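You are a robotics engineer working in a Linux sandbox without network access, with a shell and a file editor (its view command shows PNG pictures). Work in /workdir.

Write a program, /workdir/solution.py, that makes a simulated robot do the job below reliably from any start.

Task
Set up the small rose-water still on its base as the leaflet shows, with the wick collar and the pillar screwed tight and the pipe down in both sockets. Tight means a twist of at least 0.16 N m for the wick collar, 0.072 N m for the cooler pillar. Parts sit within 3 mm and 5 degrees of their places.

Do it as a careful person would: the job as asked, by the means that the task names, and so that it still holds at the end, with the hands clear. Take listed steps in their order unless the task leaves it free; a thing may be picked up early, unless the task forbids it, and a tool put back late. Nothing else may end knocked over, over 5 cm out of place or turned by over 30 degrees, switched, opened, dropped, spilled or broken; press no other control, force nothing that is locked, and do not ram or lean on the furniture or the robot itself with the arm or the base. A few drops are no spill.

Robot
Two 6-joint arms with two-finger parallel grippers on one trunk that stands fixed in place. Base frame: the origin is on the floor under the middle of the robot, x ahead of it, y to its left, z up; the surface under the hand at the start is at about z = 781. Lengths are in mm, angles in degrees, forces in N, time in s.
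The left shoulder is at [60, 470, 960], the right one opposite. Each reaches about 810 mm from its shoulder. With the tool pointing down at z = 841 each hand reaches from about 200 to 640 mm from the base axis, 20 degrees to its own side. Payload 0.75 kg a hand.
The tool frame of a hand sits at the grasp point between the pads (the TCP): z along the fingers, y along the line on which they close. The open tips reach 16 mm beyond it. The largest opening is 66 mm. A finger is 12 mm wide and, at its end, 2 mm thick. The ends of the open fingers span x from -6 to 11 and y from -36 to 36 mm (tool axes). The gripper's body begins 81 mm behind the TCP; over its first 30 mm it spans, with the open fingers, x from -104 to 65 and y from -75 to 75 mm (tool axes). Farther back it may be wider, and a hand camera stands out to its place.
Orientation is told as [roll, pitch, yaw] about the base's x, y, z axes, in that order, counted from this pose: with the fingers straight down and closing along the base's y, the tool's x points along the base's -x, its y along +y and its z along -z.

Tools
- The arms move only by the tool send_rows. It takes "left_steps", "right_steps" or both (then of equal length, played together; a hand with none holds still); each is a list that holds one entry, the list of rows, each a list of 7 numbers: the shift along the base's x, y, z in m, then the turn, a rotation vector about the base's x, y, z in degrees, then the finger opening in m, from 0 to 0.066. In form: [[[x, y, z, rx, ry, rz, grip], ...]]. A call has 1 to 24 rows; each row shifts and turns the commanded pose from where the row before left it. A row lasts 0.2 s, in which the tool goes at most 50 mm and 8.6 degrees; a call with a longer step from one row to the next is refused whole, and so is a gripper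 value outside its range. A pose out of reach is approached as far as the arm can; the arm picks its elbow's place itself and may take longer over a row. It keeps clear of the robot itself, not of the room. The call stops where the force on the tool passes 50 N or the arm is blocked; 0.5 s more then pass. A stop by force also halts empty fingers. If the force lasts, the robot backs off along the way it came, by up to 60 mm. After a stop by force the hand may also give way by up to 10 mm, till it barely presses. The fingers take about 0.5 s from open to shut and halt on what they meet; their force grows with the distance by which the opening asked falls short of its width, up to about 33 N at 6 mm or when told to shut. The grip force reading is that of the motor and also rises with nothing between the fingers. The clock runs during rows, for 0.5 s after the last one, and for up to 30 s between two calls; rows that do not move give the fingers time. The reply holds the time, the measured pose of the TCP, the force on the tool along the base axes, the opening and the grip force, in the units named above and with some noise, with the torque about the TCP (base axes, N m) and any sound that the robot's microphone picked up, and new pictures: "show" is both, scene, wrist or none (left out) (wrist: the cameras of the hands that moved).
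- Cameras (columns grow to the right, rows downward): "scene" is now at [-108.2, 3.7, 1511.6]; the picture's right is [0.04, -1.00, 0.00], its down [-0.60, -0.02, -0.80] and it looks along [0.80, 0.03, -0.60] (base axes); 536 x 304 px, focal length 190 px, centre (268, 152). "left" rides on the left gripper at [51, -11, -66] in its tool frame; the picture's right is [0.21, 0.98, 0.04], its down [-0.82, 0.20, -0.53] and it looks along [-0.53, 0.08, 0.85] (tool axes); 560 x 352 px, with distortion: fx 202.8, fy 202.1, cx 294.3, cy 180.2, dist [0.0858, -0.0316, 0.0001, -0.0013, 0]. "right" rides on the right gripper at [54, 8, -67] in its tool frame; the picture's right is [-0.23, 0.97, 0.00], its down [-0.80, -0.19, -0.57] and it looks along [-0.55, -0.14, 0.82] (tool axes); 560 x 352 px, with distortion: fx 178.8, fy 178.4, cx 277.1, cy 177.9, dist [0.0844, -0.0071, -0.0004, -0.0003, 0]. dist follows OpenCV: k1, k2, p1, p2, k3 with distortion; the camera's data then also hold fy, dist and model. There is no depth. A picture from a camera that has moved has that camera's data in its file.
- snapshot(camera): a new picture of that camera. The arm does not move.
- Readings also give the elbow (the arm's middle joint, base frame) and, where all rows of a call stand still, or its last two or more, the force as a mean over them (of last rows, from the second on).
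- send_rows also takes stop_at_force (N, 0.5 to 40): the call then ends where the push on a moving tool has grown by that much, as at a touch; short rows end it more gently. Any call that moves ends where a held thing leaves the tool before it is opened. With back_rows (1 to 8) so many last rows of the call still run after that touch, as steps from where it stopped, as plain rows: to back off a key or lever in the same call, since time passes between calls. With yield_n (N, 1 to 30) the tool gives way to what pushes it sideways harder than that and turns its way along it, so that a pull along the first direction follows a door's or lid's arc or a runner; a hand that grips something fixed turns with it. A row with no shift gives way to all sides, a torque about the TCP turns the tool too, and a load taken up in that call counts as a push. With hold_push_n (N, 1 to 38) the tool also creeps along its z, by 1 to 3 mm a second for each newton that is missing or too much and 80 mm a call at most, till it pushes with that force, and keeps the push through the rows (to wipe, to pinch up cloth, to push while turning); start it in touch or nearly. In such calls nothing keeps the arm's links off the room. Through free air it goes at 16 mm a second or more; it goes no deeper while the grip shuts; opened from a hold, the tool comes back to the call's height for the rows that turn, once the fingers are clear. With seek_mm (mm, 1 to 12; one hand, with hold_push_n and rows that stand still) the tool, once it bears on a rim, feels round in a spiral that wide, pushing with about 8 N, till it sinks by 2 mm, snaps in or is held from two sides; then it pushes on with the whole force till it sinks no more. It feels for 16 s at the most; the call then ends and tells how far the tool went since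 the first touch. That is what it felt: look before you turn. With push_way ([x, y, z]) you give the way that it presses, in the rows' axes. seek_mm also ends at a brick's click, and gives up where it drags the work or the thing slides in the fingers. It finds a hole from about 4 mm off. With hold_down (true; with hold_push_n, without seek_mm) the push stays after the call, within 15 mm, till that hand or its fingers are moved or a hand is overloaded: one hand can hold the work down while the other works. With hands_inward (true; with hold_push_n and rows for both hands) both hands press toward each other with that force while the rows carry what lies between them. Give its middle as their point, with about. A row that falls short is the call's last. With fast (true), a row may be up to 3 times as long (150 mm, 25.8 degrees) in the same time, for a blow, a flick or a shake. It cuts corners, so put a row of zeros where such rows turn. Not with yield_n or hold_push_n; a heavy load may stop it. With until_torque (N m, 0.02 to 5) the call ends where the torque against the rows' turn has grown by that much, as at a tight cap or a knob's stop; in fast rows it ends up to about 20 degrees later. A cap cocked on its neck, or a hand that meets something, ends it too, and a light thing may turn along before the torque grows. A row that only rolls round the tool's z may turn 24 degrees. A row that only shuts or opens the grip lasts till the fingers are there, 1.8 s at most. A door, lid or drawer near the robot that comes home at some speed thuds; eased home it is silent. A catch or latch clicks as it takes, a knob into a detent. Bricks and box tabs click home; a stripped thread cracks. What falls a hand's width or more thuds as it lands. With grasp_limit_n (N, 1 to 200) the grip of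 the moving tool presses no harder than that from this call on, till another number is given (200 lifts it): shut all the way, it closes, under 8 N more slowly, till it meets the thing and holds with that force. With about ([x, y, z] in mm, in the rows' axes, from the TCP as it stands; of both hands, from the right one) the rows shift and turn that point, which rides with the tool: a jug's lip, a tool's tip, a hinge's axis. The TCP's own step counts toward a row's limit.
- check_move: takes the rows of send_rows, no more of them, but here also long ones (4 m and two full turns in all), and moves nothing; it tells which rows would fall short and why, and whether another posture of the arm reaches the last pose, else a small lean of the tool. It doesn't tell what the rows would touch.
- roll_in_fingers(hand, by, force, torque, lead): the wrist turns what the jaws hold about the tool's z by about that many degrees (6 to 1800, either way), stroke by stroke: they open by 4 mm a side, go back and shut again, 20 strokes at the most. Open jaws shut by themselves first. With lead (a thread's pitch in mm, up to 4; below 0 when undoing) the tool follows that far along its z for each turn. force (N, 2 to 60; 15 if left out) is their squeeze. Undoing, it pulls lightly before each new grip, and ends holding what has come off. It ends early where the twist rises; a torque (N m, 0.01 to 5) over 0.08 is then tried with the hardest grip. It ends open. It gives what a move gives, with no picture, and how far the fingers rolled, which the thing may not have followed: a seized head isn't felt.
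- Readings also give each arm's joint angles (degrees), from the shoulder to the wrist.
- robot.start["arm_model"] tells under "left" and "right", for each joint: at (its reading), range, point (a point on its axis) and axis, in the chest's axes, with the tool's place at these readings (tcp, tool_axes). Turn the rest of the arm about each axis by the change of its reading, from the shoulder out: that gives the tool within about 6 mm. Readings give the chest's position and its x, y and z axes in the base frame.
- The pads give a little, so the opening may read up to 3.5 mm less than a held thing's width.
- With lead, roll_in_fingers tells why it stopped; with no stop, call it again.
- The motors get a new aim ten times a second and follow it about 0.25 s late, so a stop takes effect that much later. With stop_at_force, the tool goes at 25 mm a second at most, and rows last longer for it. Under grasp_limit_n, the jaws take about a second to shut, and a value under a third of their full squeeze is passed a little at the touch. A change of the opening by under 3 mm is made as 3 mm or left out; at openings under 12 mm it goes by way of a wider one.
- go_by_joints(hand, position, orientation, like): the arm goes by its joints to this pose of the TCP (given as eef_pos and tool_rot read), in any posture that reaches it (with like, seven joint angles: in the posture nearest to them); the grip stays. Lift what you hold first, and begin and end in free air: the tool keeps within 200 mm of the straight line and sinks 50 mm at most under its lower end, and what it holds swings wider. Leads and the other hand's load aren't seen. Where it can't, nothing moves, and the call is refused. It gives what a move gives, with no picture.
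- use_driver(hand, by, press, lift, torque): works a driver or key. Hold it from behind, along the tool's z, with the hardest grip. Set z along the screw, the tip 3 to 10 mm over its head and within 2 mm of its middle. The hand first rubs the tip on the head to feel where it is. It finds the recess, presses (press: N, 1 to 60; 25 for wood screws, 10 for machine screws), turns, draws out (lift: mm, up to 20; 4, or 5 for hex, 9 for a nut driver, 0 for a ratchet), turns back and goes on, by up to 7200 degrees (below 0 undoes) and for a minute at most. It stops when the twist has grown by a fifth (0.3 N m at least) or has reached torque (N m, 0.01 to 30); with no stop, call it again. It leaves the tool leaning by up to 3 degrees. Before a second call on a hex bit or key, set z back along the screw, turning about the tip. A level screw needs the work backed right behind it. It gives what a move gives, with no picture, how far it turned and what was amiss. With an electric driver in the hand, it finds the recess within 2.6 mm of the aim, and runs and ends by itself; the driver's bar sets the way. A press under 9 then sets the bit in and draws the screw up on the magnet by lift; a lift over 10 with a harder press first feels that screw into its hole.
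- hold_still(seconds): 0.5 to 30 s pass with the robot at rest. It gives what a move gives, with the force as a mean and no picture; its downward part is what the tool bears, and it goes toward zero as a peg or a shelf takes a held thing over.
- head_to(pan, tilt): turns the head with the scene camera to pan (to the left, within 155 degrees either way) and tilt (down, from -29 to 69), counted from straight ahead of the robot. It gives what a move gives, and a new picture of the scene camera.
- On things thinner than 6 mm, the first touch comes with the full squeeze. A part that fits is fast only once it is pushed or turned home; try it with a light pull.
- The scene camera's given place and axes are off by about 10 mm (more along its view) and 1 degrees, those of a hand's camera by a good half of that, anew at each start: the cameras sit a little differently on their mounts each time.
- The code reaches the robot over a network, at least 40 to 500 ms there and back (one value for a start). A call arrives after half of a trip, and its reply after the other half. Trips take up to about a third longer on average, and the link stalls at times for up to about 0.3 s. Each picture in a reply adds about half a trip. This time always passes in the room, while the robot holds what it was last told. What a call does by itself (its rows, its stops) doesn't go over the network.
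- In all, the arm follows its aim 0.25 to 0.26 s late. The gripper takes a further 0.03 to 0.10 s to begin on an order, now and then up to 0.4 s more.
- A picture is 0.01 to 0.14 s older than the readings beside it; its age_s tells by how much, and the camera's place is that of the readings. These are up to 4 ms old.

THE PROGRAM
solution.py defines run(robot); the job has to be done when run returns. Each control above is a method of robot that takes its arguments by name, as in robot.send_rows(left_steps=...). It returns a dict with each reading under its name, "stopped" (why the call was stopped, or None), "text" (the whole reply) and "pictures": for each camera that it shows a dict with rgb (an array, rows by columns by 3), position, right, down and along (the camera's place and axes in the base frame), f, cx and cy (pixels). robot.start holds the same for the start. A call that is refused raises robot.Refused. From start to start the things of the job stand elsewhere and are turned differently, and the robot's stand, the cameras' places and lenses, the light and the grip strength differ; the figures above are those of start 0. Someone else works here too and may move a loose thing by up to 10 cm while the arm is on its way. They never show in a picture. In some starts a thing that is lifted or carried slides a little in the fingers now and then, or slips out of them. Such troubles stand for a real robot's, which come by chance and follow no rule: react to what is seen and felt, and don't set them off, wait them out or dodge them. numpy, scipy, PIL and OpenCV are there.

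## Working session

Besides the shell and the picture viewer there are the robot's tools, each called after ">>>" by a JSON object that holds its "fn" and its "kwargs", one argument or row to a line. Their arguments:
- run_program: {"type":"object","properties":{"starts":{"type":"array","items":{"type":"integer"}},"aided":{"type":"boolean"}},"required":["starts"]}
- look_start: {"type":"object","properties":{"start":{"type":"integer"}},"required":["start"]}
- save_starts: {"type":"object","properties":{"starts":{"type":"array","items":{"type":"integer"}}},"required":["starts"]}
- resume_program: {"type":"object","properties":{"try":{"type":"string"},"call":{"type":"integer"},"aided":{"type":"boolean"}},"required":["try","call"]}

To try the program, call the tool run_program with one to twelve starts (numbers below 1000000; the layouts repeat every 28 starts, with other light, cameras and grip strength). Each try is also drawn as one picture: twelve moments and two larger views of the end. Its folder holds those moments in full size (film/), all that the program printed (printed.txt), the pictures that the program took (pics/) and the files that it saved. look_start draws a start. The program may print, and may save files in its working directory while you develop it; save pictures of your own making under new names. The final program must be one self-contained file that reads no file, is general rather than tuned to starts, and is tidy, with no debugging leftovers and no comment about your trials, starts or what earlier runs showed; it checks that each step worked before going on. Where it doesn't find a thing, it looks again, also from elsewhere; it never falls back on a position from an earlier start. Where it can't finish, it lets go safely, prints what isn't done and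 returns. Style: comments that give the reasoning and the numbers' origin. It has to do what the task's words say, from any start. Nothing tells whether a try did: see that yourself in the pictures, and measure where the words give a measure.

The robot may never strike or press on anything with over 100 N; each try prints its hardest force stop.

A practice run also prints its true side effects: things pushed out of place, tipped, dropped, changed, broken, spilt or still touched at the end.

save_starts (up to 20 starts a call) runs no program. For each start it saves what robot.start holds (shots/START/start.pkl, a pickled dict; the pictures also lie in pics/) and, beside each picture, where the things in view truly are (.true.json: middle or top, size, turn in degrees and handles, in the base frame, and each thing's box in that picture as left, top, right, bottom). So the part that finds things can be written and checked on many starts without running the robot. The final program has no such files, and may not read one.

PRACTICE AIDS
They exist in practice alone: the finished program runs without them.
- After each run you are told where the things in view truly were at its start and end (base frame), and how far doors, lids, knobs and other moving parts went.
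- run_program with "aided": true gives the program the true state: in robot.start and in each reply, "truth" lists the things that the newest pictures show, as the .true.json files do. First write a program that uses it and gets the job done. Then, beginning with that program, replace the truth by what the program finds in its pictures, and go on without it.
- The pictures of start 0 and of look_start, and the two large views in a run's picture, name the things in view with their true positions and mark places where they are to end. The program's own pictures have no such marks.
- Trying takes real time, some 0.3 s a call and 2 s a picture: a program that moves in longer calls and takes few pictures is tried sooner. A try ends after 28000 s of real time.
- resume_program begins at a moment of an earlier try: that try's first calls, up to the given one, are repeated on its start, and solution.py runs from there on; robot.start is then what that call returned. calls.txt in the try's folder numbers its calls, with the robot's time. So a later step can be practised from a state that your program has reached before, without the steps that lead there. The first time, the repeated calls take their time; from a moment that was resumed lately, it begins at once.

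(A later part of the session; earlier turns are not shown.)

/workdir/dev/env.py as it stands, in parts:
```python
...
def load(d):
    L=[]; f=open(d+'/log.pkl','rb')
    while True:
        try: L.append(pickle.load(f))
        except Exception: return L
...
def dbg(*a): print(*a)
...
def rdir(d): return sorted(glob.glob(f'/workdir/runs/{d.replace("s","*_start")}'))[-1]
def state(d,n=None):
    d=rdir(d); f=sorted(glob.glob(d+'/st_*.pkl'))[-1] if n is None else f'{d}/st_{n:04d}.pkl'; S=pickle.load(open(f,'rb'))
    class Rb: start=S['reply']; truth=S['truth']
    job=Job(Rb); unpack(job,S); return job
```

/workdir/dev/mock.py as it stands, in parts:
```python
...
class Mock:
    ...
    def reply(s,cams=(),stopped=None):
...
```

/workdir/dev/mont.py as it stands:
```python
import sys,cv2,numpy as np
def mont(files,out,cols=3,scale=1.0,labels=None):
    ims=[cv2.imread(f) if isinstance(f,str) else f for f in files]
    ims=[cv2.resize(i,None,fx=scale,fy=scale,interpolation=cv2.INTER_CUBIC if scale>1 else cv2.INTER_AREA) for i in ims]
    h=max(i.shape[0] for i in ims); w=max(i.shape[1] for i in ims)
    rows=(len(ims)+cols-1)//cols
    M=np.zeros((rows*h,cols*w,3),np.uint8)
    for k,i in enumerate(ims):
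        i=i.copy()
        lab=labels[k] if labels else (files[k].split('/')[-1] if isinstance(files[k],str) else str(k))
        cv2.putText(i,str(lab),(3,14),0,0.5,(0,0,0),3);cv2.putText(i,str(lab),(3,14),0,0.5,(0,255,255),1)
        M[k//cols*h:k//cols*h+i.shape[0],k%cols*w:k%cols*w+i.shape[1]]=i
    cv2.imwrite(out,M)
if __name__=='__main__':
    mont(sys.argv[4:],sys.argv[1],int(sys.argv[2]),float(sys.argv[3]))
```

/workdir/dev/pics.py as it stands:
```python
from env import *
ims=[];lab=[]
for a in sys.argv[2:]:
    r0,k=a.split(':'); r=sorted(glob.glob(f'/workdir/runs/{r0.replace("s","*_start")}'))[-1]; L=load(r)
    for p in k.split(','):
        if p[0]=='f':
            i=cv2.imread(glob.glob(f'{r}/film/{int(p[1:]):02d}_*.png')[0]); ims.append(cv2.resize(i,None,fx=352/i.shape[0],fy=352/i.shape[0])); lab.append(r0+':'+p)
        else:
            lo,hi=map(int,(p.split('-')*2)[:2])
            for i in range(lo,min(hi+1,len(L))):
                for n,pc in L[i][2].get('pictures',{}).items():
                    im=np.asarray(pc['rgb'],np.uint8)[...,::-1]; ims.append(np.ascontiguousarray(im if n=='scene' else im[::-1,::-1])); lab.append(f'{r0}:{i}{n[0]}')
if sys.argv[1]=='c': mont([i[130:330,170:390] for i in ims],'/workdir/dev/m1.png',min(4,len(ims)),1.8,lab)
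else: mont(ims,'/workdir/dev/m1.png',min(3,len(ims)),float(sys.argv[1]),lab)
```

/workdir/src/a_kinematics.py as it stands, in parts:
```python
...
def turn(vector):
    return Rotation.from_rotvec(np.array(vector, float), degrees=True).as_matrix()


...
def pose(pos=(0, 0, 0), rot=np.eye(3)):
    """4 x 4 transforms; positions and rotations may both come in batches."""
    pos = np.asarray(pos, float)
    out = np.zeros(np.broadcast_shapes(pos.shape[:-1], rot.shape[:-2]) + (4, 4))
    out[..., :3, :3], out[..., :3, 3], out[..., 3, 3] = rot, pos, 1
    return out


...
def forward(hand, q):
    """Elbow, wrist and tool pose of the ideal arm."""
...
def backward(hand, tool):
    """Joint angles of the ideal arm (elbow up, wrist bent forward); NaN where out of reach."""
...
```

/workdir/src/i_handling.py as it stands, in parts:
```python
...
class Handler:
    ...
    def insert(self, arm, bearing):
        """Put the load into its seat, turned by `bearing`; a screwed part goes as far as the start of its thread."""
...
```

```bash
cd /workdir
python3 dev/summ.py 034 18 | cut -c1-700; grep -n "== seat funnel" -A75 runs/034_start18/dbg.txt | grep -v "above\|down" | cut -c1-140 | head -70
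```

```text
034_start18 end@1389 2465.2 
  [seat burner@14] FAIL burner the burner has slipped out of the fingers 27; 
  [tighten collar@174] strokes 1230:0.14 1300:0.41 1370:0.54 sq28 n7; 
  [tighten pillar@448] strokes 1676:0.02 1746:0.28 1816:0.29 sq40 n11; 
  [seat bottle@554] 2 descents; 
  [seat funnel@637] FAIL funnel a pose was out of reach 643; 
  [recover funnel@643] review basket 0.62 312 [-6.6 -1.1 1.1 5.1 1.8 0.2]; 
  [seat drum@725] FAIL drum stopped in row 15 (right hand): the arm was blocked (hand on something outside); the commanded pose is now the measured ; 
  [recover drum@726] review base 0.06 24234 [ 2.1 0.2 1.1 -0. 0. 0.6]; review drum 0.09 4991 [ 0.9 2.5 0.1 0.2 -0.4 -1.4]; review pipe 0.27 3270 [-2.3 -3. 4.9 4.6 7. 9.8]; FAIL drum the base is nowhere to be seen 776; 
  [recover drum@776] FAIL drum the base is nowhere to be seen 822; 
  [recover drum@822] FAIL drum the base is nowhere to be seen 868; 
  [recover drum@868] FAIL drum the base is nowhere to be seen 914; 
  [seat pipe@995] verify pipe 0.57 322 [ 3.9 -6.1 8.3]; FAIL pipe the pipe does not sit right 1036; 
  [recover pipe@1036] review basket 0.5 505 [-9.9 -3. 0.4 2.2 3.8 0. ]; review pipe 0.65 1853 [ 0.1 -8.5 6.8 -8.9 -4.1 -0.4]; 
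  [seat pipe@1082] inhand pipe 0.25 188 [-0.9 -0.1 1.1 -0. -1.2 -0. ]; inhand pipe 0.25 188 [-0.9 -0.1 1.1 -0. -1.2 -0. ]; inhand pipe 0.45 172 [ 7.7 -2.3 -5.8 1.3 4.1 -1.5]; verify pipe 0.24 354 [ 2.3 -0.9 9.6]; FAIL pipe the pipe does not sit right 1171; 4 descents; 
  [recover pipe@1171] review basket 0.52 456 [-4.3 5.2 -0.3 6.9 -1.4 -0. ]; review pillar 0.27 4155 [-0.8 0.9 -0.1 0.1 0.3 -0. ]; review drum 0.47 3195 [-11.2 3.4 0.3 -3.4 1.2 7.5]; review pipe 0.12 1394 [ 1.7 -0. -0.4 -0.3 0.7 -1.5]; 
  [seat pipe@1252] FAIL pipe no hand can bring the pipe to its place 1252; 
  [seat pipe@1299] FAIL pipe no hand can bring the pipe to its place 1299; 
  [recover pipe@1299] review basket 0.57 416 [-11.1 0.2 -3.8 -0.8 10.2 0.1]; 
  [seat pipe@1343] FAIL pipe no hand can bring the pipe to its place 1343; 
  [recover pipe@1343] review basket 0.57 491 [-8.8 1.5 -3.6 0.8 6.8 0.1]; 
  [seat pipe@1389] FAIL pipe no hand can bring the pipe to its place 1389; 
  [end@1389] FINAL pipe [ -38.1 -46. -209.2] yaw -140 tilt 87;
418:== seat funnel call 637 t 1102.7
419-funnel 33.0 [('right', 42, 85)]
420-   check funnel 0.8 266 [ 1.1  0.3 -0.   0.8  0.5 -0.3]
421-   check funnel 0.68 292 [ 0.  -0.1  0.1  1.1  0.6 -0.3]
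422-FAIL funnel a pose was out of reach 643
423-== recover funnel call 643 t 1117.0
424-   review base 0.7 19674 [-1.2 -0.7 -0.7 -0.  -0.  -0.1]
425-   review burner 0.0 0 [ 0. -0.  0. -0.  0.  0.]
426-   review collar 0.0 0 [-0. -0. -0.  0.  0.  0.]
427-   review ring 0.61 5189 [ 0.4 -1.   1.  -0.1 -0.4  0. ]
428-   review pot 0.59 4533 [ 0.1 -1.4  1.  -0.4 -0.6  0. ]
429-   review basket 0.62 312 [-6.6 -1.1  1.1  5.1  1.8  0.2]
430-   review head 0.48 1886 [-1.  -0.9  0.7 -0.5  0.7 -0. ]
431-   review pillar 0.73 1632 [ 0.1  0.1 -2.3  0.3 -0.2  0. ]
432-   review bottle 0.6 1868 [-0.   2.6  1.   1.9  0.1  0. ]
433-   review funnel 0.68 783 [-1.8  0.5 -1.5 -1.6 -0.5 -0.2]
434-   review drum 0.64 4066 [-0.1  0.5 -0.2  0.3  0.2 -0.1]
435-   review pipe 0.67 3278 [ 0.3  0.   0.3 -0.2 -1.  -0. ]
436:== seat funnel call 693 t 1203.3
437-funnel 36.7 [('right', 42, 95)]
438-   check funnel 0.69 269 [ 1.9  0.   1.   0.5 -0.1  0.4]
439-   check funnel 0.64 397 [ 0.1 -0.5  0.3 -0.4 -0.1 -0.1]
440-   approach [0.3 0.3 1.4 0.3 0.2 0.4] [-5.3, -4.0, 3.7]
441-   grip 40.0 41.6 33.0
442-   inhand funnel 0.75 376 [-3.1 -1.7  0.4  2.3  2.  -2.5]
443-   vantage [-59.  43.  62.] 0.0 0.0
444-   inhand funnel 0.62 375 [ 0.7  0.2 -0.4  0.   0.1  0.4]
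445-   check base 0.94 49 [-0.1  0.1  0.3  0.   0.   0. ]
446-   bearer bottle [ 0.  0.  0.  0.  0. -0.]
447-   inhand funnel 0.62 109 [-0.1  0.  -0.6  0.1  0.3  0.2]
448-   check base 0.83 206 [ 1.1 -0.2 -0.5  0.1  0.   0.4]
449-   bearer bottle [-0.   0.2 -0.  -0.  -0.  -0. ]
453-     TRUE 714 funnel [ 2.7 -1.2 19.3] yaw 2 tilt 1 base 466,10,95
461-   check base 0.56 734 [-0.  -0.4  0.4 -0.  -0.1 -0.2]
462-   verify funnel 0.54 137 [0.9 1.3 0.7]
463-     TRUE 725 funnel [ 0.9 -1.3 -0.7] yaw 2 tilt 0 base 463,10,97
464-== seat drum call 725 t 1262.3
465-  meet 7.5 [ 381. -124. 1036.] 15.0
466-drum 33.5 [('right', 21, 35), ('left', 56, 70)]
467-FAIL drum stopped in row 15 (right hand): the arm was blocked (hand on something outside); the commanded pose is now the measured one 72
468-== recover drum call 726 t 1267.8
469-   review base 0.06 24234 [ 2.1  0.2  1.1 -0.   0.   0.6]
470-   review drum 0.09 4991 [ 0.9  2.5  0.1  0.2 -0.4 -1.4]
471-   review pipe 0.27 3270 [-2.3 -3.   4.9  4.6  7.   9.8]
472-   found? base [404. -93. 791.] 0.0 [0.2] 0.65 False
473-   found? base [ 527. -172.  791.] 0.0 [0.1] 0.4 False
474-   found? base [ 427. -196.  791.] 0.0 [0.09] 0.34 False
475-   found? base [ 395. -156.  791.] 0.0 [0.08] 0.33 False
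476-   found? base [481. -60. 791.] 0.0 [0.08] 0.33 False
477-   found? base [ 408. -179.  791.] 0.0 [0.08] 0.32 False
478-   found? drum [ 508. -306.  827.] 0.0 [0.35] 0.57 False
479-   found? drum [ 508. -306.  826.] 0.0 [0.36] 0.57 False
480-   found? pipe [ 618. -358.  819.] 0.0 [0.28] 0.64 False
481-   found? pipe [ 618. -358.  819.] 0.0 [0.3] 0.64 False
482-FAIL drum the base is nowhere to be seen 776
483-== recover drum call 776 t 1354.9
484-   review drum 0.57 6218 [-0.7  0.3  0.8  0.4  0.6 -0.6]
485-   review pipe 0.64 3257 [ 0.6 -0.1 -0.5 -0.   0.4 -0.1]
486-   found? base [403. -93. 791.] 0.0 [0.19] 0.64 False
487-   found? base [ 423. -194.  791.] 0.0 [0.11] 0.38 False
488-   found? base [ 526. -172.  791.] 0.0 [0.1] 0.44 False
489-   found? base [ 395. -158.  791.] 0.0 [0.09] 0.37 False
490-   found? base [ 409. -180.  791.] 0.0 [0.07] 0.37 False
491-   found? base [ 391. -117.  792.] 0.0 [0.08] 0.4 False
492-FAIL drum the base is nowhere to be seen 822
493-== recover drum call 822 t 1460.8
494-   review drum 0.57 6472 [ 0.3 -0.2 -0.6 -0.2 -0.4  0.4]
495-   review pipe 0.66 3490 [-0.2  0.2  0.2  0.3 -0.2  0.4]
496-   found? base [403. -93. 791.] 0.0 [0.17] 0.65 False
497-   found? base [ 395. -106.  791.] 0.0 [0.11] 0.43 False
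```

```bash
cd /workdir/dev; cat >> env.py <<'E'
def calls(d,lo,hi,text=False):
    L=load(rdir(d))
    for i in range(lo,hi+1):
        n,a,r=L[i]
        if n=='send_rows':
            for h in HANDS:
                if h+'_steps' in a:
                    s=np.array(a[h+'_steps'][0]); print(i,h[0],len(s),(s[:,:3].sum(0)*1000).round(),s[:,3:6].sum(0).round(),round(s[-1,6]*1e3),'gap',r[h+'_finger_gap'],r['time_s'],np.round(r[h+'_eef_pos']),np.delete(r[h+'_joint angles'],2).round(),'F',np.round(r[h+'_contact_force']),r['stopped'] or '')
        else: print(i,n,r.get('stopped') or '')
        if text: print('   ',[l for l in r['text'].split('\n') if not l.startswith(('left','right','time','chest','head'))])
    return L
E
python3 - <<'E'
from env import *
calls('034s18',638,645,1)
L=calls('034s18',721,728,1)
job=state('034s18',725); a=job.rig.arms['right']; print(a.aim,a.wanted,a.q,a.trim)
F=forward('right',a.aim)[2]
for s in np.array(L[726][1]['right_steps'][0]):
    F=pose(F[:3,3]+s[:3]*1000,turn(s[3:6])@F[:3,:3]); print(F[:3,3].round(),backward('right',F).round())
E
```

```text
638 l 19 [-119.  350.  231.] [ 19.  11. 103.] 53 gap 52.7 1108.8 [ 355.  470. 1135.] [ -0. -22. 100.   0.  85.  -1.] F [ 8. -1.  4.] 
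    []
639 r 21 [ -47.  219. -290.] [  5. -42.  93.] 62 gap 61.7 1113.8 [ 301. -250.  850.] [  32.   -1.  148.   84.   17. -152.] F [ 1. -2.  3.] 
    []
640 snapshot 
    ['taken']
641 r 3 [ 15.  11. -20.] [ 2. -1. -1.] 56 gap 55.8 1115.5 [ 313. -242.  826.] [  32.    6.  146.  106.   17. -172.] F [-6. -2.  7.] 
    []
642 snapshot 
    ['taken']
643 r 3 [ 6.  6. -6.] [ 2. -0. -0.] 56 gap 55.8 1117.0 [ 316. -240.  824.] [  32.    7.  145.  107.   18. -172.] F [-5. -2.  7.] 
    []
644 r 2 [0. 0. 0.] [0. 0. 0.] 56 gap 55.8 1118.2 [ 316. -239.  824.] [  32.    7.  145.  107.   18. -172.] F [-5. -2.  7.] 
    []
645 r 10 [-12. -21.  54.] [-1.  0.  0.] 56 gap 55.8 1121.1 [ 306. -261.  874.] [  29.   -7.  146.   64.   20. -132.] F [ 6.  5. -4.] 
    []
721 r 1 [-0. -1. -4.] [-1.  0. -0.] 0 gap 40.0 1257.4 [454.  99. 888.] [  67.   65.   61. -129.   63.  142.] F [2. 3. 1.] 
    []
722 r 1 [ 2. -3. -0.] [ 0.  0. -0.] 0 gap 40.0 1258.3 [452.  98. 887.] [  67.   65.   62. -130.   64.  143.] F [ 4.  9. -0.] 
    []
723 r 2 [0. 0. 0.] [0. 0. 0.] 54 gap 54.2 1259.6 [454.  96. 885.] [  67.   65.   62. -128.   64.  143.] F [ 2.  2. -0.] 
    []
724 r 10 [-48. -20.  39.] [ 2. -0. -0.] 54 gap 54.6 1262.3 [408.  77. 905.] [  71.   57.   76. -128.   69.  146.] F [ 9. 17. -8.] 
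    []
725 snapshot 
    ['taken']
726 r 22 [  58. -346.    2.] [ -5.  63. -31.] 41 gap 41.5 1267.8 [ 375. -108.  959.] [ 71.  20. 115. -96.  64. 124.] F [-1. -4.  2.] stopped in row 15 (right hand): the arm was blocked (hand on something outside); the commanded pose is now the measured one
    ['stops so far: 1', 'stopped in row 15 (right hand): the arm was blocked (hand on something outside); the commanded pose is now the measured one']
727 r 2 [0. 0. 0.] [0. 0. 0.] 42 gap 41.5 1268.9 [ 375. -108.  959.] [ 71.  20. 115. -96.  64. 123.] F [-2. -5.  3.] 
    ['stops so far: 1']
728 r 10 [-43.  -5.  50.] [ 2. -1. -0.] 42 gap 41.5 1271.6 [ 335. -109. 1000.] [ 77.  13. 117. -90.  68. 118.] F [ 4.  7. -4.] 
    ['stops so far: 1']
[  71.1    53.81   76.57 -127.32   70.16  146.02] [  71.03   56.62   76.7  -127.37   69.92  146.08] [  70.74   56.68   76.54 -127.46   69.49  145.73] [[-0.04  0.   -0.08 -0.05 -0.24  0.06]
 [ 0.01  0.27 -0.02 -0.05 -0.24  0.06]]
[400.  73. 944.] [  72.   52.   80. -127.   71.  147.]
[388.  58. 956.] [  72.   47.   86. -127.   72.  148.]
[371.  34. 971.] [  73.   41.   95. -127.   74.  150.]
[355.   9. 985.] [  74.   36.  103. -127.   76.  151.]
[340. -19. 997.] [  75.   30.  111. -126.   78.  153.]
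[ 334.  -44. 1003.] [  76.   26.  116. -125.   79.  153.]
[354. -62. 999.] [  74.   25.  116. -121.   77.  148.]
[372. -79. 994.] [  72.   24.  116. -116.   75.  144.]
[387. -98. 988.] [  70.   23.  116. -112.   72.  139.]
[ 401. -118.  980.] [  67.   22.  116. -107.   70.  134.]
[ 413. -138.  973.] [  65.   21.  116. -102.   68.  128.]
[ 423. -158.  964.] [ 63.  20. 115. -96.  65. 123.]
[ 431. -178.  956.] [ 60.  18. 115. -91.  62. 117.]
[ 437. -197.  947.] [ 57.  17. 115. -85.  59. 110.]
[ 441. -215.  939.] [ 55.  16. 115. -78.  56. 104.]
[ 444. -230.  932.] [ 51.  14. 115. -71.  52.  96.]
[ 446. -243.  927.] [ 48.  12. 115. -63.  49.  88.]
[ 449. -254.  925.] [ 44.  10. 114. -55.  44.  79.]
[ 455. -261.  929.] [ 40.   8. 114. -45.  40.  68.]
[ 460. -265.  935.] [ 37.   7. 114. -38.  36.  61.]
[ 464. -267.  939.] [ 35.   6. 114. -35.  35.  58.]
[ 464. -267.  939.] [ 35.   6. 114. -35.  35.  58.]
```

```bash
cd /workdir; python3 dev/summ.py 034 3 13 | cut -c1-420;  grep -n "== seat collar" -A62 runs/034_start3/dbg.txt | grep -v "above\|down" | cut -c1-140 | head -64
```

```text
034_start3 end@499 927.8 
  [seat collar@46] approach [-1.2 -0.9 -2.6 0.1 0.3 -0.2] [3.7, -4.6, 1.6]; inhand burner 0.61 252 [ 0.9 0.8 -3.8 -1.1 -6.9 -1. ]; FAIL collar a move would leave the left arm's reach 132; 2 descents; 
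  [recover collar@132] review bottle 0.16 207 [ 0.8 0. -0. 0.1 0. 0. ]; 
  [tighten collar@159] FAIL collar stopped in row 23 (left hand): the held thing left the tool; the commanded pose is now the measured one 212; strokes 570:0.06 800:-0.04 1030:0.22 sq22 n4; 
  [tighten collar@237] FAIL collar stopped in row 19 (left hand): the held thing left the tool; the commanded pose is now the measured one 255; 
  [recover collar@255] review burner 0.46 2522 [ 4.3 -9.6 -3.6 9.2 13.4 -6.5]; 
  [tighten collar@327] FAIL collar the fingers have missed the collar 358; 
  [recover collar@358] inhand burner 0.6 435 [ -0. -0.8 -7.1 -1.1 -15.4 -2.4]; review burner 0.66 2680 [12.4 -7.1 -7.2 1.9 13.6 -9. ]; 
  [tighten collar@429] FAIL collar the fingers have missed the collar 466; strokes 1240:0.50 sq22 n1; 
  [recover collar@466] inhand burner 0.05 459 [-0.2 -0. -0.1 -0. 0.7 0. ]; inhand burner 0.39 255 [ 2.5 -1.6 -9.9 -0.5 -51.7 4.8]; inhand burner 0.29 238 [ 0. -0.1 0. -0. -0.8 0. ]; inhand burner 0.82 131 [ 9.8 0.7 -1.1 1.6 -43.2 -7.1]; FAIL collar a move would leave the left arm's reach 474; 
  [end@499] FINAL burner [ 155.5 -125.4 -11.2] yaw -142 tilt 0; FINAL ring [-284.2 -268.9 1.3] yaw 0 tilt 0; FINAL pot [-307.5 -80.9 -59.4] yaw -53 tilt 0; FINAL basket [-143. -162. -97.9] yaw 39 tilt 0; FINAL head [-171.4 -52.4 -134.2] yaw 52 tilt 0; FINAL pillar [303.8 61.5 -16.3] yaw 146 tilt 0; FINAL bottle [260.7 46. 9.1] yaw 108 tilt 0; FINAL funnel [ 239.6 -118.1 -77.2] yaw 94 tilt 63; FINAL drum [ 188.7 30.5 
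034_start13 end@454 768.8 
  [seat burner@14] FAIL burner the burner has slipped out of the fingers 25; 
  [seat burner@75] verify burner 0.52 554 [2.5 2.6 8. ]; FAIL burner the burner does not sit right 127; 2 descents; 
  [seat collar@176] approach [-0.1 1. -2.6 -0. -0.2 -1.3] [-6.8, -2.1, -3.0]; FAIL collar the left arm has no free way 236; 
  [seat burner@261] approach [ 0.1 -0.4 -2.2 0.2 0.3 -0.3] [4.8, -4.0, 3.7]; inhand burner 0.62 510 [ 0.7 -0.6 6.4 0.9 -0.8 0.4]; 
  [tighten collar@356] FAIL collar stopped in row 11 (left hand): the held thing left the tool; the commanded pose is now the measured one 408; strokes 700:-0.00 900:-0.01 1100:0.15 sq22 n5; 
  [tighten collar@433] FAIL collar stopped in row 15 (left hand): the held thing left the tool; the commanded pose is now the measured one 448; 
  [recover collar@448] FAIL collar there is no room to set the burner down 454; 
  [recover collar@454] FAIL collar there is no room to set the burner down 454; FAIL collar there is no room to set the burner down 454; 
  [end@454] FINAL burner [120.9 -66.5 338.6] yaw 32 tilt 30; FINAL ring [-297.7 -160.5 2.6] yaw -22 tilt 0; FINAL pot [-285. 35.1 -59.3] yaw 6 tilt 0; FINAL basket [-157.3 -60. -98.3] yaw 57 tilt 0; FINAL head [-166.9 31.8 -135.6] yaw 12 tilt 0; FINAL pillar [318.5 -81.8 -16.8] yaw 113 tilt 0; FINAL bottle [ 281.8 -162.5 9.6] yaw 17 tilt 0; FINAL funnel [ 152.7 -131.4 -66.6] yaw 171 tilt 0; FINAL drum [ 182. -47.3 -1
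46:== seat collar call 46 t 105.5
47-collar 4.3 [('right', 29, 15)]
48-   check collar 0.54 330 [-0.3  0.1 -0.1  0.   0.  -0. ]
49-   check collar 0.52 381 [-0.1 -0.2  0.  -0.   0.   0. ]
50-   approach [-0.2 -0.7  0.6  0.2  0.3  0.1] [1.4, 1.5, 4.0]
51-   grip 28.4 28.5 33.1
52-   inhand collar 0.63 318 [-0.7 -0.4 -0.3 -0.1 -0.3 -0. ]
53-   inhand collar 0.55 315 [-0.2  0.2  0.2  0.4  0.2 -0.1]
57-     TRUE 64 collar dist-seat 170.5 yaw 57 tilt 0/0
62-  meet 18.1 [388.  24. 986.] 24.0
63-burner 38.3 [('left', 50, 25), ('right', 50, 110)]
64-   check base 0.55 2594 [ 0.1  0.3 -0.5  0.  -0.1 -0.4]
65-   check burner 0.46 564 [-0.5  0.3  1.2  0.  -0.   0. ]
66-   check burner 0.48 550 [-0.7 -0.4 -0.1  0.  -0.  -0. ]
67-   approach [-1.2 -0.9 -2.6  0.1  0.3 -0.2] [3.7, -4.6, 1.6]
68-   grip 48.6 49.8 33.3
69-   inhand burner 0.52 454 [-1.1 -0.1  0.5 -0.5 -0.8  0.2]
70-  meet 18.0 [ 431.  -12. 1009.] 32.0
71-   inhand burner 0.58 454 [ 0.   0.1  0.1  0.2  0.7 -0.1]
72-   check burner 0.48 312 [-0.9 -0.7  1.2 -0.1  1.3 -0.7]
73-   check burner 0.47 365 [-0.3  0.4  0.3  0.8  0.3 -0.1]
74-   approach [-0.2 -0.1  0.  -0.1 -0.4 -0.3] [0.3, -0.3, -1.3]
75-   grip 48.4 49.8 32.9
76-   inhand burner 0.61 252 [ 0.9  0.8 -3.8 -1.1 -6.9 -1. ]
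77-  meet 20.3 [ 381.    7. 1014.] 22.0
78-   inhand burner 0.49 254 [-0.2  0.1 -0.   0.2  0.2 -0.4]
79-collar 24.8 [('left', 29, 25)]
80-   check collar 0.66 199 [ 1.  -0.2 -0.4 -0.   0.   0. ]
81-   check collar 0.59 242 [ 0.1  0.1 -0.6 -0.  -0.   0. ]
82-   approach [-0.8 -0.7 -0.8  0.2 -0.1 -0.4] [-7.1, 8.5, 2.1]
83-   grip 28.6 28.5 33.3
84-   inhand collar 0.54 264 [ 0.3 -0.2  0.4 -0.1  0.9  0. ]
85-   vantage [ 9. 53. 14.] 0.4 1.0
86-   inhand collar 0.54 277 [-0.1  0.3  0.3  0.1  0.   0. ]
87-   check burner 0.67 526 [-1.3  1.8 -0.8  1.2  2.6 -0.8]
88-   inhand collar 0.56 263 [-0.2 -0.2  0.3 -0.3 -0.2 -0.1]
89-   check burner 0.73 159 [ 0.3 -0.2  0.1  0.   0.1 -0. ]
94-     TRUE 127 collar dist-seat 12.5 yaw -112 tilt 19/18
97-FAIL collar a move would leave the left arm's reach 132
98-== recover collar call 132 t 245.3
99-   inhand burner 0.53 594 [-0.2 -0.1  1.7  0.4 -0.1 -1.1]
100-   review base 0.82 14235 [ 0.2 -1.3  1.  -0.   0.   0.3]
101-   review collar 0.39 128 [ 0.8 -0.1 -0.9  0.   0.1 -0. ]
102-   review ring 0.77 3195 [-1.1 -0.5 -0.7 -0.5  0.7  0. ]
103-   review pot 0.65 5899 [-0.5  0.5  1.   0.  -0.1  0. ]
104-   review basket 0.6 2056 [-0.1 -0.3  0.3 -0.8 -0.4 -0. ]
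105-   review head 0.53 2805 [-0.  -0.4 -0.3 -0.4  0.5  0. ]
106-   review pillar 0.83 196 [ 0.1 -0.  -0.   0.  -0.1  0. ]
107-   review bottle 0.16 207 [ 0.8  0.  -0.   0.1  0.   0. ]
108-   review funnel 0.36 121 [-0.3  0.   0.1  0.  -0.1  0. ]
```

```bash
cd /workdir; sed -n '90,96p;113,140p' runs/034_start3/dbg.txt | cut -c1-140; cd dev; python3 - <<'E'
from env import *
calls('034s3',204,213)
calls('034s13',400,409)
E
grep -n "== tighten collar call 356" -A22 ../runs/034_start13/dbg.txt | cut -c1-120; python3 pics.py 0.8 034s3:160-166,205-216 034s13:357-362,400-412
```

```text
   above 8 [1.4 6.3] 0.7 [-1.0, 2.4, 2.0]
   above 5 [0.7 6.2] 0.3 [0.3, 0.1, 4.3]
   above 3.5 [0.7 3.2] 0.3 [0.3, -1.4, 4.6]
   above 2.5 [0.4 2.1] 0.1 [1.0, -0.6, 3.7]
     TRUE 127 collar dist-seat 12.5 yaw -112 tilt 19/18
   down [0.9 2.4] [1.3, 0.7, 4.9]
   down [ 1.2 -1.9] [-5.6, 7.6, -1.6]
   found? bottle [ 343. -155.  825.] 96.0 [0.22] 0.26 False
   found? bottle [ 329. -232.  804.] 94.0 [0.18] 0.37 True
   found? bottle [402. 316. 846.] 0.0 [0.16] 0.29 True
   found? bottle [368. 527. 829.] 92.0 [0.1] 0.05 False
== tighten collar call 159 t 287.8
  strokes 9.7 left 0.0 18.0 230.0
   check burner 0.53 646 [ 0.2 -0.8 -0.3  1.   1.3 -0.3]
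   check collar 0.51 270 [ 0.2 -0.1 -0.3 -0.2  0.5 -0.2]
   check collar 0.56 307 [ 0.2 -0.5 -0.4 -0.5  0.5 -0.2]
   approach [-0.1  0.6 -0.7  0.3  0.4  0. ] [2.4, -4.5, -2.9]
   grip 28.2 28.5 19.1
   stroke 340 0.025 -0.018 22.0
     TRUE 179 collar dist-seat 3.9 yaw -72 tilt 19/19
   grip 28.8 28.5 19.8
   stroke 570 0.094 0.06 22.0
     TRUE 188 collar dist-seat 2.6 yaw 59 tilt 19/19
   grip 28.2 28.5 19.5
   stroke 800 0.006 -0.037 22.0
     TRUE 195 collar dist-seat 1.7 yaw -172 tilt 19/19
   grip 28.2 28.5 18.8
   stroke 1030 0.249 0.216 22.0
     TRUE 205 collar dist-seat 0.7 yaw -36 tilt 19/19
   grip 28.8 28.5 19.7
FAIL collar stopped in row 23 (left hand): the held thing left the tool; the commanded pose is now the measured one 212
== recover collar call 212 t 407.3
   inhand burner 0.48 534 [ 0.7  0.1  0.8 -0.2 -0.4  0.4]
   review base 0.82 11197 [ 0.   0.1  0.3  0.  -0.  -0. ]
   review collar 0.52 208 [ 0.   0.4 -1.3 -0.1 -0.5  0.2]
204 l 5 [-0.  1. -1.] [  3. -14. -37.] 0 gap 27.9 389.8 [ 373.   22. 1084.] [  52.   29.   46.   10.   88. -123.] F [  9. -12.   3.] 
205 snapshot 
206 l 24 [  0.  -4. -12.] [ -8.  56. 156.] 43 gap 42.9 395.4 [ 370.   23. 1089.] [52. 30. 43.  9. 90. 42.] F [-10.  15.  -9.] 
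207 l 8 [0. 0. 0.] [-4. 21. 60.] 43 gap 42.9 397.7 [ 370.   22. 1088.] [ 52.  30.  44.   9.  90. 105.] F [-4.  5. -1.] 
208 l 1 [0. 0. 0.] [0. 0. 0.] 43 gap 42.9 398.5 [ 370.   22. 1088.] [ 52.  30.  44.   9.  90. 106.] F [-10.  11.  -8.] 
209 l 1 [ 3.  0. -3.] [0. 0. 0.] 43 gap 42.9 399.4 [ 371.   22. 1087.] [ 52.  30.  44.   9.  90. 106.] F [-4.  5. -1.] 
210 l 1 [ 2. -0. -3.] [0. 0. 0.] 43 gap 42.9 400.2 [ 372.   22. 1083.] [ 52.  30.  44.   9.  90. 106.] F [-9. 10. -5.] 
211 l 2 [0. 0. 0.] [0. 0. 0.] 0 gap 28.8 401.8 [ 374.   21. 1082.] [ 52.  30.  43.   9.  90. 106.] F [-0.  0.  2.] 
212 l 24 [-3. -4.  7.] [  10.  -63. -180.] 0 gap 0.0 407.3 [ 359.    4. 1086.] [ 54.  31.  42.  10.  89. -69.] F [  7. -10.   8.] stopped in row 23 (left hand): the held thing left the tool; the commanded pose is now the measured one
213 l 2 [0. 0. 0.] [0. 0. 0.] 14 gap 13.9 408.9 [ 359.    4. 1084.] [ 54.  31.  43.  10.  89. -69.] F [-0.  0.  0.] 
400 l 1 [  4.  -5. -13.] [ 1.  1. -0.] 43 gap 43.5 666.2 [ 443.  108. 1129.] [37. 16. 62. 17. 74. 74.] F [0. 1. 0.] 
401 l 2 [0. 0. 0.] [0. 0. 0.] 0 gap 29.4 667.8 [ 443.  108. 1129.] [37. 16. 62. 17. 74. 74.] F [ 2. -1.  1.] 
402 l 24 [-2. -1.  6.] [  39.  -95. -154.] 0 gap 28.3 673.8 [ 443.  106. 1129.] [  38.   16.   61.   16.   74. -108.] F [ 3. -3. -0.] 
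403 l 2 [-1.  1.  3.] [  3.  -8. -13.] 0 gap 29.0 675.3 [ 446.  109. 1128.] [  37.   16.   61.   16.   74. -124.] F [ 5.  0. -0.] 
404 snapshot 
405 l 24 [-2.  2.  3.] [-39.  86. 136.] 43 gap 43.0 680.8 [ 442.  105. 1128.] [38. 16. 62. 16. 73. 40.] F [10. -8.  5.] 
406 l 1 [  7.  -1. -13.] [1. 1. 0.] 43 gap 43.0 681.6 [ 442.  106. 1128.] [38. 16. 62. 17. 74. 41.] F [-11.   8.  -9.] 
407 l 2 [0. 0. 0.] [0. 0. 0.] 0 gap 28.3 683.3 [ 443.  107. 1128.] [38. 16. 62. 17. 74. 41.] F [-8.  6. -1.] 
408 l 21 [ 1. -2. -0.] [  36.  -85. -138.] 0 gap 0.0 686.3 [ 449.  117. 1125.] [ 37.  16.  62.  16.  75. -40.] F [-2.  2. -2.] stopped in row 11 (left hand): the held thing left the tool; the commanded pose is now the measured one
409 l 2 [0. 0. 0.] [0. 0. 0.] 14 gap 14.1 687.5 [ 449.  117. 1125.] [ 37.  16.  62.  16.  75. -40.] F [-3.  1. -3.] 
212:== tighten collar call 356 t 574.0
213-  strokes 9.9 left 0.0 19.0 200.0
214-   check burner 0.59 596 [-0.1 -0.2  0.3  0.3 -0.5  0.4]
215-   check collar 0.51 253 [-0.2 -0.  -0.1 -0.1  0.7 -0.4]
216-   check collar 0.51 292 [ 0.  -0.5 -0.4 -0.4 -0.1 -0. ]
217-   approach [-0.  -0.5 -1.  -0.1 -0.  -0.1] [-1.3, 1.4, 3.4]
218-   grip 29.4 29.1 19.2
219-   stroke 300 0.023 0.018 22.0
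220-     TRUE 373 collar dist-seat 4.1 yaw 120 tilt 32/32
221-   grip 28.3 29.1 19.4
222-   stroke 500 0.062 0.047 22.0
223-     TRUE 381 collar dist-seat 3.7 yaw -82 tilt 32/32
224-   grip 29.4 29.1 19.9
225-   stroke 700 0.021 -0.002 22.0
226-     TRUE 389 collar dist-seat 2.0 yaw 82 tilt 32/32
227-   grip 28.3 29.1 19.6
228-   stroke 900 0.008 -0.014 22.0
229-     TRUE 396 collar dist-seat 0.4 yaw -115 tilt 32/32
230-   grip 29.4 29.1 19.5
231-   stroke 1100 0.168 0.146 22.0
232-     TRUE 404 collar dist-seat 0.6 yaw 83 tilt 32/32
233-   grip 28.3 29.1 19.1
234-FAIL collar stopped in row 11 (left hand): the held thing left the tool; the commanded pose is now the measured one 
```

View /workdir/dev/m1.png

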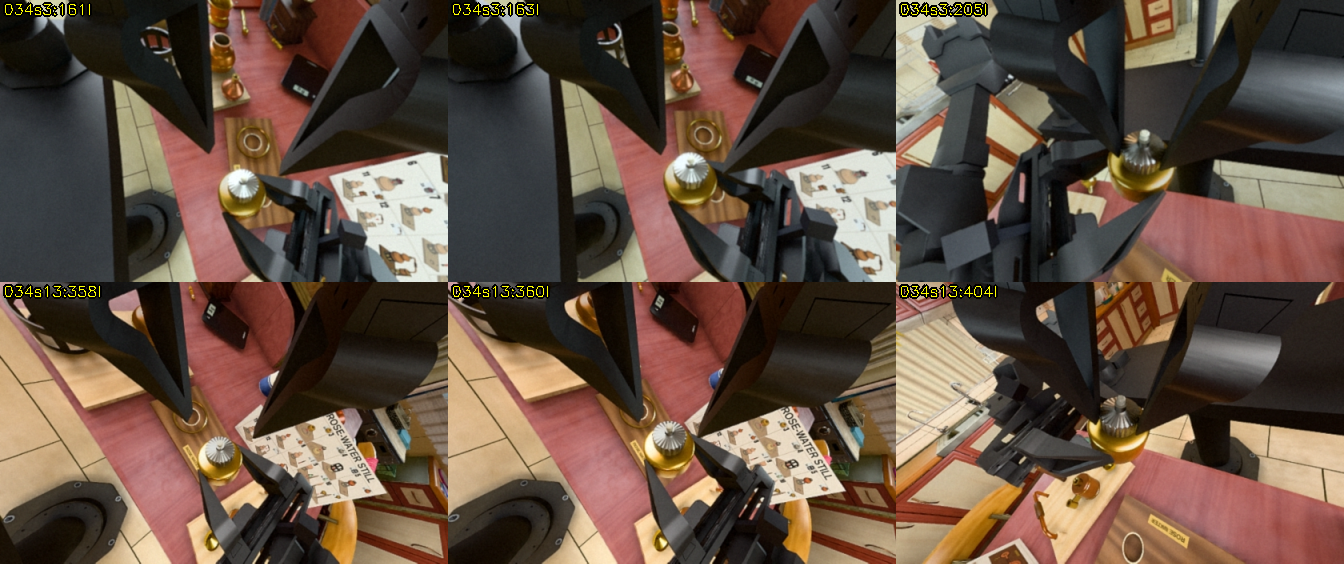

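```bash
cd /workdir; grep -n "== seat burner call 75" -A48 runs/034_start13/dbg.txt | cut -c1-110 | head -42;  grep -n "== seat collar call 176" -A50 runs/034_start13/dbg.txt | grep -v "above\|down\|check\|review\|found" | cut -c1-110; cd dev; python3 - <<'E'
from env import *
calls('034s13',232,236)
E
python3 pics.py 0.8 034s13:100-127,230-236
```

```text
35:== seat burner call 75 t 159.1
36-burner 2.4 [('left', 51, 10)]
37-   check burner 0.58 660 [-0.2 -0.7 -0.  -0.  -0.   0. ]
38-   check burner 0.57 688 [ 0.1  0.3 -0.2 -0.  -0.   0. ]
39-   approach [ 0.6 -0.3  0.2 -0.1  0.1 -0.1] [2.4, -1.7, 5.3]
40-   grip 49.6 50.8 33.1
41-   inhand burner 0.53 545 [-0.6 -0.2  0.   0.2 -0.6 -0. ]
42-   vantage [14. 16. 15.] 0.6 1.0
43-   inhand burner 0.54 538 [ 0.8 -0.3  0.  -0.2  1.2  0. ]
44-   check base 0.77 1992 [ 0.4 -0.5  0.4 -0.  -0.1  0.2]
45-   inhand burner 0.51 528 [ 0.3  0.1 -0.4 -0.2  0.7  0.1]
46-   check base 0.66 1801 [ 0.2 -0.  -0.4  0.  -0.1  0.1]
47-   above 8 [2.1 9.4] 0.2 [4.6, -1.7, 3.6]
48-   above 5 [0.5 4.2] 0.2 [5.4, -2.3, 3.4]
49-   above 3.5 [0.3 4.2] 0.1 [4.3, -1.4, 3.7]
50-   above 2.5 [1.  1.9] 0.1 [1.7, -1.0, 4.0]
51-   above 2 [1.3 0.1] 0.2 [-10.4, 6.7, 2.1]
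52-   above 2 [ 1.3 -1. ] 0.3 [-13.7, 6.9, 0.9]
53-   above 1.5 [ 0.5 -1.2] 0.2 [-13.3, 7.6, 1.3]
54-     TRUE 99 burner [0.3 0.1 4.6] yaw 73 tilt 1 base 564,122,-86
55-   down [0.7 6.2] [-8.2, 4.9, 2.4]
56-   down [0.9 5.9] [1.3, -1.6, 4.9]
57-   down [0.7 4.6] [1.5, -2.1, 3.8]
58-   down [0.8 3.5] [-5.8, 1.7, 5.4]
59-   down [0.8 3.5] [-9.4, 4.9, 6.2]
60-   down [0.8 3.5] [-4.9, 0.0, 7.1]
61-   down [0.8 3.4] [-0.8, -2.2, 9.8]
62-   inhand burner 0.53 531 [-0.1 -0.1  0.   0.   0.1 -0. ]
63-   check base 0.66 1777 [ 0.1 -0.   0.2  0.  -0.   0. ]
64-   above 8 [ 2.2 12. ] 0.6 [10.9, -5.8, 0.3]
65-   above 5 [0.2 4.6] 0.2 [3.7, -2.9, 2.9]
66-   above 3.5 [1.  2.1] 0.1 [4.8, -2.8, 3.1]
67-   above 2.5 [1.2 1.4] 0.2 [-6.7, 3.3, 0.9]
68-   above 2 [1.2 1. ] 0.2 [-10.5, 6.4, 2.2]
69-   above 2 [0.6 0.3] 0.2 [-11.1, 7.6, 0.4]
70-     TRUE 115 burner [0.3 0.1 6.6] yaw 73 tilt 1 base 564,122,-86
71-   down [1.1 9. ] [-4.2, 2.6, 5.2]
72-   down [1.2 8.9] [-0.9, 0.1, 6.1]
73-   down [0.6 4.4] [-4.7, 2.1, 1.3]
74-   down [0.8 3.1] [-7.4, 3.9, 3.4]
75-   down [0.4 3.1] [-9.2, 4.6, 4.4]
76-   down [0.6 3.2] [-12.0, 5.8, 5.7]
96:== seat collar call 176 t 303.8
97-collar 5.5 [('right', 29, 20)]
100-   approach [-0.5 -0.   0.6  0.5 -0.1  0. ] [-0.1, 1.0, 4.2]
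101-   grip 29.0 29.1 33.0
102-   inhand collar 0.58 241 [-0.6  0.3  0.1 -0.   0.9  0. ]
103-   inhand collar 0.62 246 [-0.3  0.1  0.2 -0.  -0.6  0. ]
108-     TRUE 194 collar dist-seat 219.1 yaw 76 tilt 1/0
115-  meet 17.4 [ 479.   74. 1031.] 34.0
116-burner 36.1 [('left', 51, 20), ('right', 51, 110)]
120-   approach [ 0.1  0.5 -1.1  0.   0.1  0.1] [-11.9, 6.7, 1.0]
121-   grip 49.4 50.8 33.1
122-   inhand burner 0.54 489 [-1.  -0.4  1.3 -0.2 -2.4  0. ]
123-  meet 16.2 [ 460.  -58. 1025.] 34.0
124-   inhand burner 0.59 499 [-0.3  0.   0.3  0.2 -0.8 -0. ]
127-   approach [-0.1  1.  -2.6 -0.  -0.2 -1.3] [-6.8, -2.1, -3.0]
128-   grip 48.9 50.8 33.2
129-   inhand burner 0.52 471 [ 0.7  0.3  0.  -0.2 -0.5  1.1]
130-  meet 18.9 [ 409.   27. 1024.] 30.0
131-   inhand burner 0.57 362 [ 0.2 -0.1 -0.6 -0.1 -0.6  0.1]
132-collar 26.4 [('left', 29, 25)]
133-FAIL collar the left arm has no free way 236
134-== recover burner call 236 t 391.2
135-   inhand burner 0.54 359 [ 0.5 -0.1 -0.  -0.1 -0.3  0.2]
232 l 10 [-31.  26.  36.] [ 0.  0. -0.] 63 gap 63.4 384.0 [ 434.  -30. 1075.] [56. 27. 59. -9. 52. 69.] F [ 12. -16.   5.] 
233 l 19 [-78. 496.  35.] [36. 13. -1.] 63 gap 63.4 388.4 [ 357.  468. 1132.] [  1. -22. 100.  -0.  84.   0.] F [ 9. -1.  6.] 
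234 snapshot 
235 r 7 [-54.  88. -11.] [ 4. -0.  6.] 0 gap 48.9 391.2 [ 416.   18. 1010.] [35. 48. 57. 82. 82. 71.] F [-11.  -9.   0.] 
236 snapshot 
```

View /workdir/dev/m1.png

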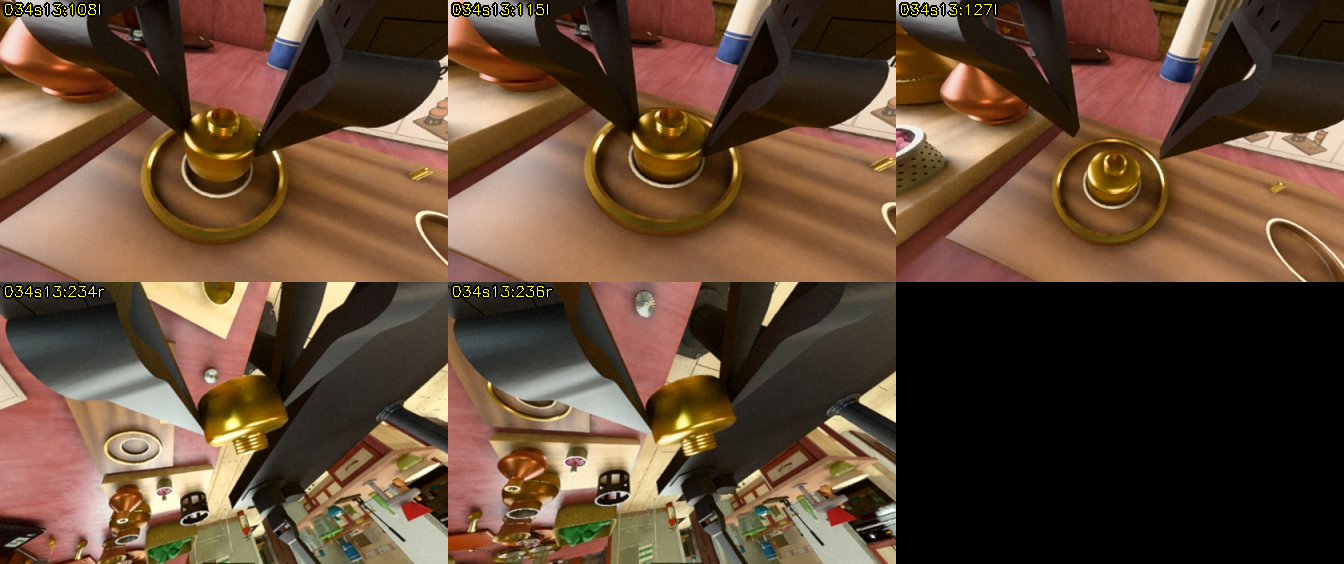

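```bash
cd /workdir/dev; cat > bias.py <<'E'
import sys,glob,re,numpy as np,collections
sys.path.insert(0,'/workdir/dev')
from env import SEATS
num=lambda l:[float(x) for x in re.findall(r'-?\d+\.?\d*',l)]
A=collections.defaultdict(list);V=collections.defaultdict(list);E=collections.defaultdict(list);X=collections.defaultdict(list);F=collections.defaultdict(list)
for d in sum((sorted(glob.glob(f'/workdir/runs/{a}_start*/dbg.txt')) for a in sys.argv[1:]),[]):
    L=[l.split() for l in open(d)]
    for i,w in enumerate(L):
        if w[0]=='TRUE' and w[3]!='?' and w[2]!='collar':
            t=num(' '.join(w[3:])); p=num(' '.join(L[i-1])); n=w[2]
            if np.hypot(*t[:2])>8: continue
            if L[i-1][0]=='above':
                A[n].append(p[2]+SEATS[n].depth-t[2]); X[n].append(np.hypot(*t[:2])); j=i+1
                while L[j][0]=='down': j+=1
                E[n].append(num(' '.join(L[j-1]))[1])
            if L[i-1][0]=='verify': V[n].append(p[3]-t[2]); F[n].append(t[2])
f=lambda v:f'{np.median(v):5.1f} [{min(v):4.1f},{max(v):4.1f}]' if len(v) else ''
print('est-true above | end of descent | verify-true | true seated | lateral')
for n in SEATS: print(f'{n:7}',f(A[n]),f(E[n]),f(V[n]),f(F[n]),f(X[n]),len(A[n]))
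E
python3 bias.py 032 034
```

```text
est-true above | end of descent | verify-true | true seated | lateral
burner    1.8 [-0.6, 3.6]   2.2 [ 0.3, 3.4]   0.7 [-1.5, 2.1]   0.2 [-0.2, 2.5]   0.8 [ 0.3, 2.5] 14
collar       0
ring      2.1 [ 0.2, 3.4]   1.5 [ 1.2, 2.2]   1.0 [ 0.3, 2.4]  -0.6 [-1.0, 2.1]   0.8 [ 0.3, 1.9] 5
pot       0.3 [-1.8, 2.4]   0.5 [ 0.1, 1.7]   0.0 [-2.3, 0.3]   0.0 [-0.1, 2.3]   1.2 [ 0.9, 2.9] 5
basket    0.1 [-4.3, 0.3]  -0.1 [-0.4, 0.8]  -0.5 [-2.8, 0.1]   0.3 [-0.3, 3.0]   1.1 [ 0.3, 2.4] 5
head     -1.2 [-3.7, 1.6]  -0.3 [-0.6, 0.1]  -0.4 [-2.3, 0.1]   0.4 [-0.4, 2.2]   1.8 [ 0.5, 2.2] 5
pillar    1.1 [-1.5, 5.1]   1.7 [-2.3, 7.3]   1.2 [-1.5, 3.1]   1.9 [-1.3, 5.1]   1.1 [ 0.6, 1.9] 7
bottle    2.5 [-1.0, 3.4]   2.4 [ 1.0, 4.8]   1.4 [-1.3, 2.3]  -0.5 [-1.0, 2.2]   1.5 [ 0.2, 2.3] 8
funnel    0.8 [-1.7, 2.6]   1.2 [ 0.2, 2.6]   1.1 [-0.8, 2.0]  -0.2 [-0.7, 2.5]   2.4 [ 1.3, 3.2] 5
drum      0.6 [-2.7, 2.5]   1.1 [-0.3, 1.8]   0.8 [-1.9, 2.3]  -0.1 [-0.5, 2.2]   1.9 [ 1.0, 3.0] 6
pipe      2.0 [ 0.9, 2.9]   4.5 [ 0.2,16.4]  -1.7 [-5.9, 4.8]  -0.1 [-11.0, 2.4]   2.1 [ 0.8, 6.9] 9
```

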